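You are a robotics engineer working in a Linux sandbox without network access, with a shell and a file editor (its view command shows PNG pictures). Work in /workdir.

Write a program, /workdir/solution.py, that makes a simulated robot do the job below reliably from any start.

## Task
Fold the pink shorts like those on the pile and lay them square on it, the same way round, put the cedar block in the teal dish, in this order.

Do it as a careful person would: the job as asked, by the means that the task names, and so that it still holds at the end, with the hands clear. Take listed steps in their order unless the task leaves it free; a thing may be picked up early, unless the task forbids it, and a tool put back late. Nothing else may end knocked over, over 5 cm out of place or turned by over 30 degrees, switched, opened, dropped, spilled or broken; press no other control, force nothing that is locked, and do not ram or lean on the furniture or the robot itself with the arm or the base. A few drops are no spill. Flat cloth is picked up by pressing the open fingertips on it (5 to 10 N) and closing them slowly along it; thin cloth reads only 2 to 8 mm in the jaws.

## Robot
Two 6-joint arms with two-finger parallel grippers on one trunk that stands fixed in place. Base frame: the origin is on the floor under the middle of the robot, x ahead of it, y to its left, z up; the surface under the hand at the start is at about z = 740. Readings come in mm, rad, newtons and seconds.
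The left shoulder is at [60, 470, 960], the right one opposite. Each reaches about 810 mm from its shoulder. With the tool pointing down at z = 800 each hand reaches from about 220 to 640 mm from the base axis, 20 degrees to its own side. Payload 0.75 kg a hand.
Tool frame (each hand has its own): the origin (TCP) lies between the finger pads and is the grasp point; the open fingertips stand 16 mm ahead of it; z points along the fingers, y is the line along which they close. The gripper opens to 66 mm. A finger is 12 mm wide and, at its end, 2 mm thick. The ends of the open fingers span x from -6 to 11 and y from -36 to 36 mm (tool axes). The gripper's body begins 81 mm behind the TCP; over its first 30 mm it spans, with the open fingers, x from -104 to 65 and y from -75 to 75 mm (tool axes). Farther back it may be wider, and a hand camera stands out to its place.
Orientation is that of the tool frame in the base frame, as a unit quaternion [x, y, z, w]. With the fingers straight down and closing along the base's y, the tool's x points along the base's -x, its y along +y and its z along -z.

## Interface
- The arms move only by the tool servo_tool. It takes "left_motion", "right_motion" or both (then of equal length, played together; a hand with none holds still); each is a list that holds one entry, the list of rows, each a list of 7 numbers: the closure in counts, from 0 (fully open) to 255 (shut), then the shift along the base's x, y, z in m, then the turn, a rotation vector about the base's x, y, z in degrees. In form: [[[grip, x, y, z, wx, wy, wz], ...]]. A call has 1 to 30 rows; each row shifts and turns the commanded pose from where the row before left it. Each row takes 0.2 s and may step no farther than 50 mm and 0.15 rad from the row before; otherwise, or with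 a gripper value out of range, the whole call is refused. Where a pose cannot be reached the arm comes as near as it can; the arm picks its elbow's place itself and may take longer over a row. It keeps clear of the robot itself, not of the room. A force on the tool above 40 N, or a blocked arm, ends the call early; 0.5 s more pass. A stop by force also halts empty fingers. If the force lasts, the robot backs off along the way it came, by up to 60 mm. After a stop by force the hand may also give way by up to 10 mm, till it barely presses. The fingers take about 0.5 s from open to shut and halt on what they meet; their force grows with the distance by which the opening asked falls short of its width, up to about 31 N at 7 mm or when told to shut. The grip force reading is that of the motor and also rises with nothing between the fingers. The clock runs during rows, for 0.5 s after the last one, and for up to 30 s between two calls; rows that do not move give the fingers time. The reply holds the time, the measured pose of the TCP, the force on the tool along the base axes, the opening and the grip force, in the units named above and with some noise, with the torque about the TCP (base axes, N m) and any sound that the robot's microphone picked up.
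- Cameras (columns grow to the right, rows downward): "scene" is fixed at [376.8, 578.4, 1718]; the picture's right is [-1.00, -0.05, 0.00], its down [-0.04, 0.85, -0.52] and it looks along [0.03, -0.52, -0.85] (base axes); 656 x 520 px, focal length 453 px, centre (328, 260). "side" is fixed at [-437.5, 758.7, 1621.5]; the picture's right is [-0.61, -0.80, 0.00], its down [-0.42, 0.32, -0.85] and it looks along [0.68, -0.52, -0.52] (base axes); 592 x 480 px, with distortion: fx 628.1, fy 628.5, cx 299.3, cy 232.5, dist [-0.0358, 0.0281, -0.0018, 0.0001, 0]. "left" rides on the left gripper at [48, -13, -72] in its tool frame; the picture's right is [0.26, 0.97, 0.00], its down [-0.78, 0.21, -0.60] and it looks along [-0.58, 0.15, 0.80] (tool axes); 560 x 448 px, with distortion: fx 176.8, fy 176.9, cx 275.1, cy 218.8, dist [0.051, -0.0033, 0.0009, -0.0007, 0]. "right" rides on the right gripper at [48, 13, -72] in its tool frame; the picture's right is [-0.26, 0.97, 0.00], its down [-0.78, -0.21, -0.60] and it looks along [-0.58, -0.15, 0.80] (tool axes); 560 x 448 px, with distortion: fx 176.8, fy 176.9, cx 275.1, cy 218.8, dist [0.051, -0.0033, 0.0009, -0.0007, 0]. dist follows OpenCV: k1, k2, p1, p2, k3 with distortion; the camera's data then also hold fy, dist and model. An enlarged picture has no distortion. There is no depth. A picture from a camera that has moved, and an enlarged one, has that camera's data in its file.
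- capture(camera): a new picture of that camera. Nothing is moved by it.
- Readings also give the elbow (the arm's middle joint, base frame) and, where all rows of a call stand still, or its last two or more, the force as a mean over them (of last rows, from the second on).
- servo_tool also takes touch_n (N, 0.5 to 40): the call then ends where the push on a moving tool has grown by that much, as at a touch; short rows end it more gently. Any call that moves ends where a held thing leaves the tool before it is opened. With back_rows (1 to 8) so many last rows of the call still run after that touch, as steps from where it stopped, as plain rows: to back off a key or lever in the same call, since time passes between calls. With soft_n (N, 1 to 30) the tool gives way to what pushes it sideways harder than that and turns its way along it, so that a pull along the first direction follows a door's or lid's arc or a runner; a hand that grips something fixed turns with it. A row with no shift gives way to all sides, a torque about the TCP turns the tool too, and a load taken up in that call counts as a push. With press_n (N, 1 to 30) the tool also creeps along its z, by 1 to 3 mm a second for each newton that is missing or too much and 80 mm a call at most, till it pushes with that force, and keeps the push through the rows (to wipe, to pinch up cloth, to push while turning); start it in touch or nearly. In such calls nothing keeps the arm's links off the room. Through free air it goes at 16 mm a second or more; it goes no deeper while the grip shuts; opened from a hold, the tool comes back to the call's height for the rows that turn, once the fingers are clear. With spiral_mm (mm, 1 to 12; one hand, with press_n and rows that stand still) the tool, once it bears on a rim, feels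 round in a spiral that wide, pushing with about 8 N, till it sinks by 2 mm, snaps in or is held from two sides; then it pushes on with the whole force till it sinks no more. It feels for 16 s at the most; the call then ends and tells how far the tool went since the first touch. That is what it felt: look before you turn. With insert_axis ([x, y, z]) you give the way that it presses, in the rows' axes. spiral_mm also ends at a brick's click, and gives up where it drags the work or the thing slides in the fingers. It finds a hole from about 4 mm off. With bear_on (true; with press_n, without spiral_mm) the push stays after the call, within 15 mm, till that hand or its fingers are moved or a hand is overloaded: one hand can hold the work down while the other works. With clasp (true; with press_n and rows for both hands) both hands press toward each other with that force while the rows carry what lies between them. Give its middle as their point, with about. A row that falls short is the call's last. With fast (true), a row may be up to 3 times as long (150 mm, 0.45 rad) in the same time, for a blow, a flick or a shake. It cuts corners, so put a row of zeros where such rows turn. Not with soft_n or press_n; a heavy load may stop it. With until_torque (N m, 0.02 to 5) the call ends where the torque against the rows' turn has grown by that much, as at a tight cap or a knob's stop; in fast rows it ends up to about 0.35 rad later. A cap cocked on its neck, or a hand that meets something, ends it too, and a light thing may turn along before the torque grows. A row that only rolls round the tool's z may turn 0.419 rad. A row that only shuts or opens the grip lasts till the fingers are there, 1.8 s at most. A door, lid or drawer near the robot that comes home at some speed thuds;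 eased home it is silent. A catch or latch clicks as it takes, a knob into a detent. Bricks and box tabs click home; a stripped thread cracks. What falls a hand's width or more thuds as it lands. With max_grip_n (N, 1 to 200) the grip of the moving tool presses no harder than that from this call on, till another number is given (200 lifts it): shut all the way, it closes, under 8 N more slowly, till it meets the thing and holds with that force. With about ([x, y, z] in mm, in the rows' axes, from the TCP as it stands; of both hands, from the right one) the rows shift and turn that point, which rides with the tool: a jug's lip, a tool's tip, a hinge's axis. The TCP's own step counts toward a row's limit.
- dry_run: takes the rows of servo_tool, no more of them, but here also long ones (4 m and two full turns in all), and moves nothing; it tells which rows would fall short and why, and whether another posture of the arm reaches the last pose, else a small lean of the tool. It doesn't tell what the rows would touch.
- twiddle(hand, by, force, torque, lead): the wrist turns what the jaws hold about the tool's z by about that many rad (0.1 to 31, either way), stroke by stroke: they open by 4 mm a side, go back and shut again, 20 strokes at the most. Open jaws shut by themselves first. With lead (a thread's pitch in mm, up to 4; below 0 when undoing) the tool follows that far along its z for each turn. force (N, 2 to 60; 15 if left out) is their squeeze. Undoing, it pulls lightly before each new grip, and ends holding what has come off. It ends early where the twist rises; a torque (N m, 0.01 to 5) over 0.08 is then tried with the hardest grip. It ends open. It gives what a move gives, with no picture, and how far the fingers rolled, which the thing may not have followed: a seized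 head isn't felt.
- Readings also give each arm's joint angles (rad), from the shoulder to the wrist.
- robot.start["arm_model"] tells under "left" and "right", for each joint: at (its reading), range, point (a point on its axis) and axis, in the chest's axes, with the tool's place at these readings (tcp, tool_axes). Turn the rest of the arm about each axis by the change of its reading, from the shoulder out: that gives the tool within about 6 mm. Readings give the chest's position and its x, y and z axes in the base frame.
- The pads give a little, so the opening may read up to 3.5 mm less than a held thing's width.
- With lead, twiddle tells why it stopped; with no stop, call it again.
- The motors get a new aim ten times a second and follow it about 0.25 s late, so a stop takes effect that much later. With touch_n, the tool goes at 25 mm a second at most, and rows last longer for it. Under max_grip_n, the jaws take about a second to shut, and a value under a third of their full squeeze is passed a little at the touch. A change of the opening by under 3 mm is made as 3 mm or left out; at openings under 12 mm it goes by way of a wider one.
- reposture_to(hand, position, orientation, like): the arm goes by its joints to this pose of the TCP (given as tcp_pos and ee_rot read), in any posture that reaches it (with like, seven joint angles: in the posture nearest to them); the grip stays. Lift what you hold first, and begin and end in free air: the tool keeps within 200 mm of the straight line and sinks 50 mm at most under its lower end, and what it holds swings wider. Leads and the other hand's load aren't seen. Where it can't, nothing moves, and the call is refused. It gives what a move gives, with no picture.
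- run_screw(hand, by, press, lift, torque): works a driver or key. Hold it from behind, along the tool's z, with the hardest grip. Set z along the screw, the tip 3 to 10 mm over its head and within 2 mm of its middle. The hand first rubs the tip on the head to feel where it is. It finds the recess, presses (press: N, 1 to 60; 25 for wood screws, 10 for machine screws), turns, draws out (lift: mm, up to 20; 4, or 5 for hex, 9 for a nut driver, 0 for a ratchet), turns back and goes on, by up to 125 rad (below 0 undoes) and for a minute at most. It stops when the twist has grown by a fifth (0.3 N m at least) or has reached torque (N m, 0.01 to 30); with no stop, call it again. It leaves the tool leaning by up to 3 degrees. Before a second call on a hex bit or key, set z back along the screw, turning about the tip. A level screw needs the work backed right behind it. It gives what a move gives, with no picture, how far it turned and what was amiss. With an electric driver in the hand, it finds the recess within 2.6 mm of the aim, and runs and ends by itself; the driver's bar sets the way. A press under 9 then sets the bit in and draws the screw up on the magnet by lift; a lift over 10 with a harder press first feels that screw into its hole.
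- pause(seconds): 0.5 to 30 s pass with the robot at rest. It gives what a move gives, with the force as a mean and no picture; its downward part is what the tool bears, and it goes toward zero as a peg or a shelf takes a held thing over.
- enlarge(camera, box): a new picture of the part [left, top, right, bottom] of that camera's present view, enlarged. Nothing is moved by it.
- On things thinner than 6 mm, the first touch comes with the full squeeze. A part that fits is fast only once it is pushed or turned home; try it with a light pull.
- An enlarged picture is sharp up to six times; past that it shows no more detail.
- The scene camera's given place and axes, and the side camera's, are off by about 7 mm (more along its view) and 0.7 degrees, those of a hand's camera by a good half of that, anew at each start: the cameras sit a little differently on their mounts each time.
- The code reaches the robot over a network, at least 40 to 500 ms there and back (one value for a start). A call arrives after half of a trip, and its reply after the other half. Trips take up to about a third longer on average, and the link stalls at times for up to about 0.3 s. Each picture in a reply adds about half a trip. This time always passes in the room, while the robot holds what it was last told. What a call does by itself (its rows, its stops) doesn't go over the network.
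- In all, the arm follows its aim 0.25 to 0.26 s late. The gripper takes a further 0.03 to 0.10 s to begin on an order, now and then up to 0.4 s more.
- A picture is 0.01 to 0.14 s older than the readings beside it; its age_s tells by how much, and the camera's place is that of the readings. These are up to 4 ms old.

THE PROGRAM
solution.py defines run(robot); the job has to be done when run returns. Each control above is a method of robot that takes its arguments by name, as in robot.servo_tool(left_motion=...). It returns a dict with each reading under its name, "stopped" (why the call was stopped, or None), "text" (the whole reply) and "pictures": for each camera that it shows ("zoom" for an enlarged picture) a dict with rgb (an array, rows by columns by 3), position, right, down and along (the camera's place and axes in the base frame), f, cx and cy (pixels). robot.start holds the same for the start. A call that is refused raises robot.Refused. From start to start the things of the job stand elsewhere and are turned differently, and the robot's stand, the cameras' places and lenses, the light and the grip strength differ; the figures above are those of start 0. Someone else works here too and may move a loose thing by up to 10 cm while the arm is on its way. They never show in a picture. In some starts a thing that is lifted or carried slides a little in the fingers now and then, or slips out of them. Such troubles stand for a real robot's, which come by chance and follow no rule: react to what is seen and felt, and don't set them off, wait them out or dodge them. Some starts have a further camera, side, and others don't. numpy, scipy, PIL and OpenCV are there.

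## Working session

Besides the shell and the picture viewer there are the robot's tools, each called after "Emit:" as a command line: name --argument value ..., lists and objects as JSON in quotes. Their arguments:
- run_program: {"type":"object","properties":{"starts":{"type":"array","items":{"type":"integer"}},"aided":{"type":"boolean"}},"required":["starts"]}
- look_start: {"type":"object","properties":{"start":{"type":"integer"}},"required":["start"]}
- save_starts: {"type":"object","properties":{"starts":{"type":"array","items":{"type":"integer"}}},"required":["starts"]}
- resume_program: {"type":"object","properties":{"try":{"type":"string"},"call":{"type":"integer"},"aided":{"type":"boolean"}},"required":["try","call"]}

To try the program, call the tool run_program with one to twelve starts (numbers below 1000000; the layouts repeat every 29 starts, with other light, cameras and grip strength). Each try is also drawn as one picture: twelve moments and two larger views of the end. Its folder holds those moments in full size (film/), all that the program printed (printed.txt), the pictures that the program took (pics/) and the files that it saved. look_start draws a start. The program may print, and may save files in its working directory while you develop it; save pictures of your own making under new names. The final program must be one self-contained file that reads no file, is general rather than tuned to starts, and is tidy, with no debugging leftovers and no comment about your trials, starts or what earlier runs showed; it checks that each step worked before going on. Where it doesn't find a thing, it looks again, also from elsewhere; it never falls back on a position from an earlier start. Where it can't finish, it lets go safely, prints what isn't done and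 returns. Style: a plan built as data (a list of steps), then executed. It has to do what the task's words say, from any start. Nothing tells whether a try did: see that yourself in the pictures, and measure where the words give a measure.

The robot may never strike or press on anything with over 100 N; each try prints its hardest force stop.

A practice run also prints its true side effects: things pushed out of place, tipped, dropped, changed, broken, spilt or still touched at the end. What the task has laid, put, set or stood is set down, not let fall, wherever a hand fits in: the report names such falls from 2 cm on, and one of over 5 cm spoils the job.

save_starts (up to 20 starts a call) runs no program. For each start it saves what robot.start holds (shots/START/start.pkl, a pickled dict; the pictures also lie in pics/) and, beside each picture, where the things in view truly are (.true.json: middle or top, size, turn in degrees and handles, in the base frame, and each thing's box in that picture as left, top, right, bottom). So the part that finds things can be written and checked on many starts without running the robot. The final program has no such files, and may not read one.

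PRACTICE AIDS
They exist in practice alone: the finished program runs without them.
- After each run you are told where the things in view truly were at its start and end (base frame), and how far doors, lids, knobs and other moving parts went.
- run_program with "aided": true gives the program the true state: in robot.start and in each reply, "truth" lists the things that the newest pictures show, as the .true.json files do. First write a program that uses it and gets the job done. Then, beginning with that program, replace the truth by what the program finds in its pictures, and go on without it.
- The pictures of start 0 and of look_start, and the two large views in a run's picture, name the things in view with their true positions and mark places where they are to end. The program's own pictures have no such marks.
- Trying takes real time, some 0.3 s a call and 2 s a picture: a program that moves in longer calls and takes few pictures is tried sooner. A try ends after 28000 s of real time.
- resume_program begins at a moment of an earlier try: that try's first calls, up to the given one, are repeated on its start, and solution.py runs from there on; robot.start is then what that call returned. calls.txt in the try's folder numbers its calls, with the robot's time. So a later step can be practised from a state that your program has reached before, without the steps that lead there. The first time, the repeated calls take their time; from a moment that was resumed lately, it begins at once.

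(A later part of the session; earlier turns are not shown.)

Emit:
run_program --starts '[33,3,7,28,37,26,10,19,23,0,5,21]' --aided true

```text
start 33: the program ran to its end; ended at 107 s after 93 calls; force stops 0; side effects: fs shorts is still touched; picture: runs/017_start33/film.png
truly, at the start (base frame, mm): pink shorts middle [476.0, 90.0, 743.0], its own corners (two of the hem, then the upper outer ends) [[238.0, -227.0, 746.0], [238.0, 407.0, 746.0], [718.0, 289.0, 746.0], [717.0, -105.0, 750.0]], the middle of its top edge [718.0, 90.0, 743.0], 100% lying open; cedar block middle [651.0, -271.0, 751.0], turned -57.0 degrees; teal dish top [627.0, 440.0, 744.0], turned -99.0 degrees; folded blue shorts middle [407.0, -418.0, 764.0], turned -89.0 degrees; folded yellow shorts middle [414.0, -424.0, 748.0], turned -91.0 degrees; teal dish middle [627.0, 440.0, 751.0], turned -99.0 degrees
truly, at the end (base frame, mm): pink shorts middle [395.0, 75.0, 744.0], its own corners (two of the hem, then the upper outer ends) [[167.0, -112.0, 695.0], [179.0, 261.0, 659.0], [601.0, 280.0, 745.0], [628.0, -109.0, 750.0]], the middle of its top edge [646.0, 86.0, 742.0], 79% lying open; cedar block middle [651.0, -271.0, 751.0], turned -57.0 degrees; teal dish top [627.0, 440.0, 744.0], turned -99.0 degrees; teal dish middle [627.0, 440.0, 751.0], turned -99.0 degrees
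Not done: experiment

start 3: the program ran to its end; ended at 126 s after 93 calls; force stops 0; side effects: none; picture: runs/017_start3/film.png
truly, at the start (base frame, mm): pink shorts middle [426.0, 90.0, 743.0], its own corners (two of the hem, then the upper outer ends) [[188.0, -227.0, 746.0], [188.0, 407.0, 746.0], [668.0, 289.0, 746.0], [667.0, -105.0, 750.0]], the middle of its top edge [668.0, 90.0, 743.0], 100% lying open; cedar block middle [638.0, -433.0, 751.0], turned -116.0 degrees; teal dish top [612.0, 424.0, 744.0], turned -82.0 degrees; folded blue shorts middle [359.0, -423.0, 764.0], turned -89.0 degrees; folded yellow shorts middle [365.0, -428.0, 748.0], turned -92.0 degrees; teal dish middle [612.0, 424.0, 751.0], turned -82.0 degrees
truly, at the end (base frame, mm): pink shorts middle [403.0, 56.0, 745.0], its own corners (two of the hem, then the upper outer ends) [[166.0, -171.0, 755.0], [112.0, 231.0, 724.0], [598.0, 279.0, 746.0], [654.0, -109.0, 751.0]], the middle of its top edge [654.0, 87.0, 742.0], 86% lying open; cedar block middle [638.0, -433.0, 751.0], turned -116.0 degrees; teal dish top [612.0, 424.0, 744.0], turned -82.0 degrees; teal dish middle [612.0, 424.0, 751.0], turned -82.0 degrees
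Not done: experiment

start 7: the program ran to its end; ended at 109 s after 93 calls; force stops 0; side effects: none; picture: runs/017_start7/film.png
truly, at the start (base frame, mm): pink shorts middle [476.0, 40.0, 743.0], its own corners (two of the hem, then the upper outer ends) [[238.0, -277.0, 746.0], [238.0, 357.0, 746.0], [718.0, 239.0, 746.0], [717.0, -155.0, 750.0]], the middle of its top edge [718.0, 40.0, 743.0], 100% lying open; cedar block middle [646.0, -395.0, 751.0], turned -134.0 degrees; teal dish top [451.0, 439.0, 744.0], turned -82.0 degrees; teal dish middle [451.0, 439.0, 751.0], turned -82.0 degrees; folded blue shorts middle [367.0, -443.0, 764.0], turned -84.0 degrees; folded yellow shorts middle [373.0, -448.0, 748.0], turned -87.0 degrees
truly, at the end (base frame, mm): pink shorts middle [396.0, 81.0, 743.0], its own corners (two of the hem, then the upper outer ends) [[171.0, -102.0, 683.0], [177.0, 279.0, 669.0], [611.0, 283.0, 745.0], [622.0, -108.0, 750.0]], the middle of its top edge [650.0, 87.0, 743.0], 80% lying open; cedar block middle [646.0, -395.0, 751.0], turned -134.0 degrees; teal dish top [451.0, 439.0, 744.0], turned -82.0 degrees; teal dish middle [451.0, 439.0, 751.0], turned -82.0 degrees
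Not done: experiment

start 28: the program ran to its end; ended at 95 s after 93 calls; force stops 0; side effects: fs shorts is still touched; picture: runs/017_start28/film.png
truly, at the start (base frame, mm): pink shorts middle [426.0, 40.0, 743.0], its own corners (two of the hem, then the upper outer ends) [[188.0, -277.0, 746.0], [188.0, 357.0, 746.0], [668.0, 239.0, 746.0], [667.0, -155.0, 750.0]], the middle of its top edge [668.0, 40.0, 743.0], 100% lying open; cedar block middle [655.0, -400.0, 751.0], turned 0.0 degrees; teal dish top [550.0, 409.0, 744.0], turned -112.0 degrees; folded blue shorts middle [406.0, -473.0, 764.0], turned -90.0 degrees; teal dish middle [550.0, 409.0, 751.0], turned -112.0 degrees
truly, at the end (base frame, mm): pink shorts middle [382.0, 56.0, 746.0], its own corners (two of the hem, then the upper outer ends) [[119.0, -124.0, 736.0], [106.0, 211.0, 742.0], [593.0, 266.0, 746.0], [609.0, -124.0, 750.0]], the middle of its top edge [632.0, 71.0, 742.0], 80% lying open; cedar block middle [655.0, -400.0, 751.0], turned 0.0 degrees; teal dish top [550.0, 409.0, 744.0], turned -112.0 degrees; teal dish middle [550.0, 409.0, 751.0], turned -112.0 degrees
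Not done: experiment

start 37: the program ran to its end; ended at 108 s after 93 calls; force stops 0; side effects: none; picture: runs/017_start37/film.png
truly, at the start (base frame, mm): pink shorts middle [426.0, -10.0, 743.0], its own corners (two of the hem, then the upper outer ends) [[188.0, -327.0, 746.0], [188.0, 307.0, 746.0], [668.0, 189.0, 746.0], [667.0, -205.0, 750.0]], the middle of its top edge [668.0, -10.0, 743.0], 100% lying open; cedar block middle [614.0, -477.0, 751.0], turned 45.0 degrees; teal dish top [555.0, 341.0, 744.0], turned -103.0 degrees; teal dish middle [555.0, 341.0, 751.0], turned -103.0 degrees
truly, at the end (base frame, mm): pink shorts middle [373.0, 43.0, 746.0], its own corners (two of the hem, then the upper outer ends) [[132.0, -159.0, 750.0], [121.0, 174.0, 675.0], [556.0, 262.0, 745.0], [618.0, -120.0, 750.0]], the middle of its top edge [622.0, 75.0, 742.0], 78% lying open; cedar block middle [614.0, -477.0, 751.0], turned 45.0 degrees; teal dish top [555.0, 341.0, 744.0], turned -103.0 degrees; teal dish middle [555.0, 341.0, 751.0], turned -103.0 degrees
Not done: experiment

start 26: the program ran to its end; ended at 101 s after 93 calls; force stops 0; side effects: fs shorts is still touched; picture: runs/017_start26/film.png
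truly, at the start (base frame, mm): pink shorts middle [476.0, -10.0, 743.0], its own corners (two of the hem, then the upper outer ends) [[238.0, -327.0, 746.0], [238.0, 307.0, 746.0], [718.0, 189.0, 746.0], [717.0, -205.0, 750.0]], the middle of its top edge [718.0, -10.0, 743.0], 100% lying open; cedar block middle [635.0, -452.0, 751.0], turned -126.0 degrees; teal dish top [624.0, 378.0, 744.0], turned -103.0 degrees; folded blue shorts middle [413.0, -486.0, 764.0], turned -89.0 degrees
truly, at the end (base frame, mm): pink shorts middle [404.0, 76.0, 743.0], its own corners (two of the hem, then the upper outer ends) [[168.0, -134.0, 698.0], [173.0, 306.0, 689.0], [630.0, 275.0, 745.0], [633.0, -118.0, 750.0]], the middle of its top edge [656.0, 77.0, 742.0], 87% lying open; cedar block middle [635.0, -452.0, 751.0], turned -126.0 degrees; teal dish top [624.0, 378.0, 744.0], turned -103.0 degrees; teal dish middle [624.0, 378.0, 751.0], turned -103.0 degrees
Not done: experiment

start 10: the program ran to its end; ended at 96 s after 93 calls; force stops 0; side effects: none; picture: runs/017_start10/film.png
truly, at the start (base frame, mm): pink shorts middle [476.0, -60.0, 743.0], its own corners (two of the hem, then the upper outer ends) [[238.0, -377.0, 746.0], [238.0, 257.0, 746.0], [718.0, 139.0, 746.0], [717.0, -255.0, 750.0]], the middle of its top edge [718.0, -60.0, 743.0], 100% lying open; cedar block middle [615.0, -551.0, 751.0], turned 141.0 degrees; teal dish top [531.0, 336.0, 744.0], turned -76.0 degrees; folded blue shorts middle [410.0, -549.0, 764.0], turned -85.0 degrees; folded yellow shorts middle [417.0, -554.0, 748.0], turned -88.0 degrees; teal dish middle [531.0, 336.0, 751.0], turned -76.0 degrees
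truly, at the end (base frame, mm): pink shorts middle [413.0, 69.0, 744.0], its own corners (two of the hem, then the upper outer ends) [[167.0, -158.0, 717.0], [169.0, 303.0, 702.0], [634.0, 272.0, 745.0], [647.0, -121.0, 750.0]], the middle of its top edge [663.0, 75.0, 742.0], 88% lying open; cedar block middle [615.0, -551.0, 751.0], turned 141.0 degrees; teal dish top [531.0, 336.0, 744.0], turned -76.0 degrees; teal dish middle [531.0, 336.0, 751.0], turned -76.0 degrees
Not done: experiment

start 19: the program ran to its end; ended at 105 s after 93 calls; force stops 0; side effects: none; picture: runs/017_start19/film.png
truly, at the start (base frame, mm): pink shorts middle [476.0, -60.0, 743.0], its own corners (two of the hem, then the upper outer ends) [[238.0, -377.0, 746.0], [238.0, 257.0, 746.0], [718.0, 139.0, 746.0], [717.0, -255.0, 750.0]], the middle of its top edge [718.0, -60.0, 743.0], 100% lying open; cedar block middle [721.0, -427.0, 751.0], turned -169.0 degrees; teal dish top [585.0, 321.0, 744.0], turned -84.0 degrees; folded blue shorts middle [391.0, -545.0, 764.0], turned -83.0 degrees; folded yellow shorts middle [398.0, -550.0, 748.0], turned -86.0 degrees; teal dish middle [585.0, 321.0, 751.0], turned -84.0 degrees
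truly, at the end (base frame, mm): pink shorts middle [400.0, 56.0, 743.0], its own corners (two of the hem, then the upper outer ends) [[170.0, -160.0, 707.0], [177.0, 245.0, 662.0], [605.0, 266.0, 743.0], [641.0, -119.0, 750.0]], the middle of its top edge [653.0, 77.0, 742.0], 82% lying open; cedar block middle [721.0, -427.0, 751.0], turned -169.0 degrees; teal dish top [585.0, 321.0, 744.0], turned -84.0 degrees; teal dish middle [585.0, 321.0, 751.0], turned -84.0 degrees
Not done: experiment

start 23: the program ran to its end; ended at 167 s after 93 calls; force stops 0; side effects: fs shorts is still touched; picture: runs/017_start23/film.png
truly, at the start (base frame, mm): pink shorts middle [426.0, -60.0, 743.0], its own corners (two of the hem, then the upper outer ends) [[188.0, -377.0, 746.0], [188.0, 257.0, 746.0], [668.0, 139.0, 746.0], [667.0, -255.0, 750.0]], the middle of its top edge [668.0, -60.0, 743.0], 100% lying open; cedar block middle [629.0, -427.0, 751.0], turned 170.0 degrees; teal dish top [586.0, 275.0, 744.0], turned -64.0 degrees; folded blue shorts middle [380.0, -547.0, 764.0], turned -93.0 degrees; folded yellow shorts middle [386.0, -553.0, 748.0], turned -96.0 degrees
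truly, at the end (base frame, mm): pink shorts middle [394.0, 30.0, 748.0], its own corners (two of the hem, then the upper outer ends) [[147.0, -125.0, 755.0], [113.0, 144.0, 713.0], [579.0, 207.0, 741.0], [635.0, -136.0, 749.0]], the middle of its top edge [644.0, 59.0, 742.0], 72% lying open; cedar block middle [629.0, -427.0, 751.0], turned 170.0 degrees; teal dish top [586.0, 275.0, 744.0], turned -64.0 degrees; teal dish middle [586.0, 275.0, 751.0], turned -64.0 degrees
Not done: experiment

start 0: the program ran to its end; ended at 97 s after 93 calls; force stops 0; side effects: none; picture: runs/017_start0/film.png
truly, at the start (base frame, mm): pink shorts middle [426.0, 90.0, 743.0], its own corners (two of the hem, then the upper outer ends) [[188.0, -227.0, 746.0], [188.0, 407.0, 746.0], [668.0, 289.0, 746.0], [667.0, -105.0, 750.0]], the middle of its top edge [668.0, 90.0, 743.0], 100% lying open; cedar block middle [622.0, -364.0, 751.0], turned 84.0 degrees; teal dish top [558.0, 427.0, 744.0], turned -95.0 degrees; folded blue shorts middle [311.0, -415.0, 764.0], turned -91.0 degrees; folded yellow shorts middle [317.0, -420.0, 748.0], turned -94.0 degrees; teal dish middle [558.0, 427.0, 751.0], turned -95.0 degrees
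truly, at the end (base frame, mm): pink shorts middle [402.0, 73.0, 745.0], its own corners (two of the hem, then the upper outer ends) [[151.0, -138.0, 752.0], [122.0, 274.0, 743.0], [615.0, 280.0, 745.0], [642.0, -112.0, 749.0]], the middle of its top edge [650.0, 84.0, 743.0], 86% lying open; cedar block middle [622.0, -364.0, 751.0], turned 84.0 degrees; teal dish top [558.0, 427.0, 744.0], turned -95.0 degrees; teal dish middle [558.0, 427.0, 751.0], turned -95.0 degrees
Not done: experiment

start 5: the program ran to its end; ended at 139 s after 93 calls; force stops 0; side effects: fs shorts is still touched; picture: runs/017_start5/film.png
truly, at the start (base frame, mm): pink shorts middle [426.0, 90.0, 743.0], its own corners (two of the hem, then the upper outer ends) [[188.0, -227.0, 746.0], [188.0, 407.0, 746.0], [668.0, 289.0, 746.0], [667.0, -105.0, 750.0]], the middle of its top edge [668.0, 90.0, 743.0], 100% lying open; cedar block middle [659.0, -393.0, 751.0], turned -101.0 degrees; teal dish top [521.0, 498.0, 744.0], turned -113.0 degrees; folded blue shorts middle [310.0, -417.0, 764.0], turned -89.0 degrees; folded yellow shorts middle [317.0, -423.0, 748.0], turned -92.0 degrees; teal dish middle [521.0, 498.0, 751.0], turned -113.0 degrees
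truly, at the end (base frame, mm): pink shorts middle [405.0, 72.0, 746.0], its own corners (two of the hem, then the upper outer ends) [[142.0, -100.0, 747.0], [130.0, 255.0, 748.0], [622.0, 272.0, 746.0], [632.0, -120.0, 750.0]], the middle of its top edge [654.0, 76.0, 742.0], 81% lying open; cedar block middle [659.0, -393.0, 751.0], turned -101.0 degrees; teal dish top [521.0, 498.0, 744.0], turned -113.0 degrees; teal dish middle [521.0, 498.0, 751.0], turned -113.0 degrees
Not done: experiment

start 21: the program ran to its end; ended at 105 s after 93 calls; force stops 0; side effects: fs shorts is still touched; picture: runs/017_start21/film.png
truly, at the start (base frame, mm): pink shorts middle [426.0, 40.0, 743.0], its own corners (two of the hem, then the upper outer ends) [[188.0, -277.0, 746.0], [188.0, 357.0, 746.0], [668.0, 239.0, 746.0], [667.0, -155.0, 750.0]], the middle of its top edge [668.0, 40.0, 743.0], 100% lying open; cedar block middle [719.0, -252.0, 751.0], turned -98.0 degrees; teal dish top [638.0, 364.0, 744.0], turned -117.0 degrees; folded blue shorts middle [342.0, -457.0, 764.0], turned -80.0 degrees; folded yellow shorts middle [349.0, -462.0, 748.0], turned -83.0 degrees; teal dish middle [638.0, 364.0, 751.0], turned -117.0 degrees
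truly, at the end (base frame, mm): pink shorts middle [408.0, 57.0, 745.0], its own corners (two of the hem, then the upper outer ends) [[159.0, -167.0, 744.0], [128.0, 247.0, 750.0], [614.0, 265.0, 746.0], [651.0, -127.0, 749.0]], the middle of its top edge [655.0, 70.0, 743.0], 86% lying open; cedar block middle [719.0, -252.0, 751.0], turned -98.0 degrees; teal dish top [638.0, 364.0, 744.0], turned -117.0 degrees; teal dish middle [638.0, 364.0, 751.0], turned -117.0 degrees
Not done: experiment
```

```bash
cd /workdir; python3 dev/sum.py 017 'n!' | sed 's/; /\n   /g; s/\.\]/]/g; s/\. / /g' | cut -c1-110; grep -E "press:|level|shut|experiment" runs/017_start7/log.txt | sed -n 5,16p | cut -c1-150
```

```text
0  (2,10,1,1,) tilt 2.3 drag [ 37 -15] up [ 32 -37] w 4.3>4.1
    (0,20,1,1,) tilt 0.5 drag [38  0] up [ 28 -21] w 3.6>3.6
    (0,10,1,8,) tilt 0.4 drag [10  1] up [ 3 -9] w 8.5>3.6
    (0,10,0,1,) tilt 0.2 drag [10  0] up [4 1] w 3.6>3.6
    (0,10,1,1,) tilt 0.5 drag [8 0] up [4 0] w 3.6>3.6
    (-2,10,1,1,) tilt -1.4 drag [6 0] up [7 2] w 4.8>3.6
   PRINT Not done: experiment
3  (0,10,1,1,) tilt 0.0 drag [ 29 -15] up [ 26 -40] w 3.5>3.5
    (-2,10,1,1,) tilt -1.5 drag [8 1] up [  9 -11] w 3.5>3.5
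    (2,10,1,1,) tilt 2.1 drag [19 -1] up [ 22 -27] w 3.7>3.7
    (0,20,1,1,) tilt 0.2 drag [14  1] up [  7 -23] w 3.7>3.5
    (0,10,1,8,) tilt 0.0 drag [0 0] up [ -2 -12] w 3.7>3.7
    (0,10,0,1,) tilt 0.0 drag [1 0] up [-1 -2] w 3.7>3.7
   PRINT Not done: experiment
5  (0,20,1,1,) tilt 0.7 drag [33 -9] up [ 26 -35] w 7.2>3.8
   <33 experiment:559 right hand , : row 3 (row 3: joint 2 at its end (1 is at the shoulder)
   short by 8.0 mm a> <34 experiment:560 right hand , : row 1 (row 1: joint 2 at its end (1 is at the shoulder
   short by 8.0 mm a>  (0,10,1,8,) tilt 0.6 drag [11  0] up [  5 -25] w 5.3>3.8
    (0,10,0,1,) tilt -0.1 drag [37 -1] up [ 31 -15] w 8.0>4.6
    (0,10,1,1,) tilt 0.6 drag [39 -4] up [ 20 -18] w 6.8>4.6
   <69 press:372 right hand , : row 2 (row 2: joint 2 at its end (1 is at the shoulder)
   short by 8.0 mm a>  (-2,10,1,1,) tilt -1.6 drag [1 0] up [-5 -2] w 8.7>4.9
    (2,10,1,1,) tilt 2.0 drag [42  1] up [27  2] w 6.1>4.6
   PRINT Not done: experiment
7  (-2,10,1,1,) tilt -1.4 drag [  3 -10] up [ 6 -9] w 3.8>1.7
    (2,10,1,1,) tilt 2.2 drag [34  1] up [39  2] w 4.8>4.1
    (0,20,1,1,) tilt 0.5 drag [39  0] up [31  1] w 7.4>6.0
   <62 experiment:553  row 5 (right hand): the held thing left the tool>  (0,10,1,8,) tilt 0.2 drag [15  1] up
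    (0,10,0,1,) tilt 0.6 drag [ 34 -10] up [64 -9] w 4.2>4.1
    (0,10,1,1,) tilt 0.5 drag [ 6 -6] up [31 -5] w 6.7>6.3
   PRINT Not done: experiment
10  (0,10,0,1,) tilt 0.1 drag [39 -1] up [38 -1] w 3.0>3.0
    (0,10,1,1,) tilt 0.1 drag [17  0] up [12  0] w 7.8>6.9
    (-2,10,1,1,) tilt -1.5 drag [21 -3] up [26 -2] w 5.1>3.0
    (2,10,1,1,) tilt 2.3 drag [26  0] up [20  1] w 3.9>3.6
    (0,20,1,1,) tilt 0.2 drag [27  0] up [16  0] w 7.8>4.2
    (0,10,1,8,) tilt 0.1 drag [34  1] up [37  1] w 7.5>7.2
   PRINT Not done: experiment
19  (0,10,1,1,) tilt 0.4 drag [36 -8] up [30 -7] w 4.0>3.6
    (-2,10,1,1,) tilt -1.3 drag [12 -9] up [12 -8] w 3.6>3.4
    (2,10,1,1,) tilt 2.0 drag [33  1] up [36  1] w 3.8>3.8
    (0,20,1,1,) tilt 0.2 drag [36 -5] up [ 34 -31] w 6.3>4.5
    (0,10,1,8,) tilt 0.2 drag [23 -0] up [ 25 -18] w 4.0>3.9
    (0,10,0,1,) tilt 0.2 drag [21  2] up [20 -3] w 3.8>3.8
   PRINT Not done: experiment
21  (0,10,1,8,) tilt 0.4 drag [ 1 -5] up [  0 -16] w 7.8>6.0
    (0,10,0,1,) tilt -0.1 drag [0 2] up [  0 -11] w 3.1>3.1
    (0,10,1,1,) tilt 0.3 drag [17 -4] up [ 17 -36] w 3.4>2.9
   <58 press:372 right hand , : row 1 (row 1: joint 2 at its end (1 is at the shoulder)
   short by 5.0 mm a>  (-2,10,1,1,) tilt -2.2 drag [0 1] up [ -3 -19] w 2.9>2.9
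    (2,10,1,1,) tilt 2.4 drag [38 -9] up [ 34 -25] w 3.6>3.6
    (0,20,1,1,) tilt 1.4 drag [10 -3] up [  7 -30] w 5.2>4.7
   PRINT Not done: experiment
23  (-2,10,1,1,) tilt -1.6 drag [18 -8] up [ 21 -30] w 3.4>3.2
    (2,10,1,1,) tilt 1.8 drag [ 34 -12] up [ 24 -33] w 3.6>3.6
    (0,20,1,1,) tilt 0.3 drag [27 -9] up [ 18 -46] w 4.2>4.2
    (0,10,1,8,) tilt 0.3 drag [31 -2] up [ 37 -21] w 4.2>4.0
    (0,10,0,1,) tilt -0.7 drag [12 -2] up [ 25 -24] w 4.4>4.2
    (0,10,1,1,) tilt 0.3 drag [16 -9] up [ 17 -51] w 4.2>3.9
   PRINT Not done: experiment
26  (0,10,1,8,) tilt 0.1 drag [40 -3] up [38 -2] w 8.4>3.5
    (0,10,0,1,) tilt 0.5 drag [21 -1] up [15  0] w 2.9>2.8
    (0,10,1,1,) tilt -0.1 drag [30  0] up [28  0] w 3.4>3.3
    (-2,10,1,1,) tilt -1.6 drag [30  0] up [27  0] w 7.3>6.5
    (2,10,1,1,) tilt 2.1 drag [28  0] up [30  1] w 3.9>3.9
    (0,20,1,1,) tilt 0.2 drag [43 -0] up [37  3] w 3.7>3.5
   PRINT Not done: experiment
28  (2,10,1,1,) tilt 2.1 drag [ 31 -17] up [ 43 -38] w 7.0>4.3
    (0,20,1,1,) tilt 0.4 drag [32 -3] up [ 23 -35] w 7.4>4.7
    (0,10,1,8,) tilt 0.3 drag [19  1] up [ 27 -14] w 3.9>3.9
    (0,10,0,1,) tilt 0.3 drag [15  1] up [37 -9] w 3.5>3.5
    (0,10,1,1,) tilt 0.4 drag [7 0] up [30  0] w 7.0>6.2
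    (-2,10,1,1,) tilt -1.6 drag [8 1] up [ 30 -26] w 3.9>3.9
   PRINT Not done: experiment
33  (0,10,0,1,) tilt -0.3 drag [ 42 -14] up [ 41 -39] w 3.7>3.7
    (0,10,1,1,) tilt -0.0 drag [27 -3] up [ 22 -29] w 3.9>3.7
    (-2,10,1,1,) tilt -1.6 drag [4 2] up [ 7 -4] w 8.3>3.7
    (2,10,1,1,) tilt 1.7 drag [34  1] up [ 34 -10] w 6.7>6.2
    (0,20,1,1,) tilt 0.1 drag [35  1] up [ 39 -13] w 6.9>4.4
    (0,10,1,8,) tilt -0.1 drag [35  1] up [ 47 -16] w 7.6>4.1
   PRINT Not done: experiment
37  (0,20,1,1,) tilt 0.4 drag [ 43 -13] up [ 45 -46] w 4.1>4.1
    (0,10,1,8,) tilt 0.1 drag [9 0] up [ 21 -22] w 3.7>3.7
    (0,10,0,1,) tilt 0.2 drag [11  0] up [ 26 -23] w 3.6>3.6
    (0,10,1,1,) tilt 0.3 drag [15 -1] up [ 27 -35] w 3.6>3.6
    (-2,10,1,1,) tilt -1.7 drag [-1  2] up [  6 -34] w 3.8>3.8
    (2,10,1,1,) tilt 2.0 drag [15 -3] up [ 29 -42] w 4.3>4.3
   PRINT Not done: experiment
25 press:370 t=29.4 r[250,29,760] e[-2,-4,4] F[-4,-10,3] w=65.9 g=0.0 a[-0.1,-0.3,-0.4] tilt=-2.1 
26 press:372 t=30.7 r[252,34,745] e[-1,-1,11] F[-8,-15,12] w=65.7 g=0.0 a[0.8,-0.2,0.3] tilt=-1.2 
27 level:376 t=31.6 r[253,35,745] e[-1,0,11] F[-8,-18,12] w=65.7 g=0.0 a[1.4,-0.2,0.7] tilt=-1.4 
29 experiment:553 t=34.4 r[253,38,745] e[0,2,12] F[-4,-9,11] w=3.8 g=24.6 a[1.2,-0.4,-0.2] tilt=-1.7 
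31 experiment:556 t=35.7 r[252,27,799] e[-1,-8,-16] F[1,0,-6] w=1.7 g=32.7 a[-1.4,0.7,-0.4] tilt=-4.1 
33 experiment:559 t=37.3 r[259,35,748] e[6,0,14] F[0,-3,10] w=1.8 g=33.1 a[1.2,-0.7,-0.9] tilt=-1.7 
34 experiment:560 t=39.9 r[260,35,746] e[7,-1,12] F[4,1,12] w=65.0 g=0.1 a[1.4,-0.5,-0.6] tilt=-1.5 
35 experiment:561 t=41.1 r[251,27,777] e[-2,-8,-17] F[0,1,-7] w=65.7 g=0.0 a[-1.2,0.7,-0.0] tilt=-4.0 
36 press:370 t=42.1 r[253,31,761] e[1,-2,5] F[2,3,3] w=65.7 g=0.1 a[0.1,-0.5,-0.4] tilt=2.1 
37 press:372 t=43.6 r[253,32,745] e[2,-2,11] F[7,8,13] w=65.9 g=1.5 a[0.4,-0.5,-0.9] tilt=2.3 
38 level:376 t=44.5 r[253,31,745] e[2,-2,11] F[-6,-14,12] w=65.8 g=0.1 a[0.6,-0.3,-1.4] tilt=2.2 
40 experiment:553 t=47.5 r[254,34,745] e[3,0,11] F[-5,-10,10] w=4.8 g=29.4 a[1.2,-0.4,-0.9] tilt=2.8 
```

```bash
cd /workdir; python3 dev/sum.py 016 'wh' 3 19 26 28 33 0 5 | cut -c1-420; grep -h -E "shut|cross|fold2" runs/013_start3/log.txt | head; python3 dev/mv.py half 4 400 016 halved 3 19 26 28 33 0 5 7
```

```text
0 | 22:l8.4r3.6 23:l4.8r3.6 HALVED [[196,-68,743],[271,-77,763],[649,31,741],[657,43,767]] [662,221,743] 774.0
3 | 22:l6.2r3.5 23:l5.1r3.5 HALVED [[205,-71,771],[187,-66,743],[663,21,742],[682,38,759]] [673,217,742] 773.0 | 61:l6.4r6.9 62:l6.2r3.5
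5 | 22:l6.8r3.4 27:l4.9r3.0 HALVED [[208,-93,755],[198,-67,741],[623,69,741],[679,25,750]] [675,208,743] 769.0 | 61:l8.7r9.5 62:l7.2r9.1
19 | 22:l4.6r4.6 28:l4.6r3.8 HALVED [[201,-65,750],[200,-94,752],[610,131,742],[676,44,749]] [661,237,751] 775.0 | 60:l3.4r7.0 66:l3.1r6.3
26 | 22:l5.4r4.2 HALVED [[185,-64,759],[184,-74,740],[618,69,741],[661,26,758]] [655,220,746] 783.0 | 60:l6.6r5.8 61:l6.0r2.3
28 | 22:l5.5r3.9 HALVED [[201,-68,758],[204,-70,741],[668,36,741],[680,23,756]] [671,220,752] 779.0 | 60:l9.0r7.0 61:l7.8r6.6 64:l7.0r6.6
33 | 22:l5.1r3.7 HALVED [[187,-68,768],[180,-62,737],[640,45,741],[669,26,749]] [665,218,749] 777.0 | 60:l6.2r8.5 61:l5.5r7.6
shut r t=29.6 W=236 p=[239, 49, 758] c=[237, 50, 749] dR=1.4 F=[4, 6, 10] w=7.8 g=4.6  
shut l t=29.6 W=236 p=[599, 93, 759] c=[595, 92, 751] dR=1.5 F=[4, -4, 8] w=6.9 g=7.1  
shut l t=44.0 W=398 p=[622, 212, 766] c=[625, 210, 766] dR=0.4 F=[-4, 2, 3] w=36.3 g=0.1  
shut r t=44.0 W=398 p=[260, 166, 769] c=[259, 169, 766] dR=1.0 F=[2, 4, 5] w=35.2 g=0.1  
shut l t=80.4 W=618 p=[410, 147, 765] c=[406, 148, 751] dR=1.8 F=[-2, 3, 14] w=6.4 g=27.6  
shut r t=80.4 W=618 p=[418, -43, 759] c=[421, -46, 748] dR=1.2 F=[-1, 1, 10] w=7.1 g=10.8  
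shut l t=94.2 W=749 p=[242, -170, 806] c=[242, -172, 805] dR=0.9 F=[0, 2, 4] w=39.8 g=0.1  
shut r t=94.2 W=749 p=[267, -367, 815] c=[269, -367, 808] dR=1.1 F=[-2, 0, 2] w=40.2 g=0.0  
```

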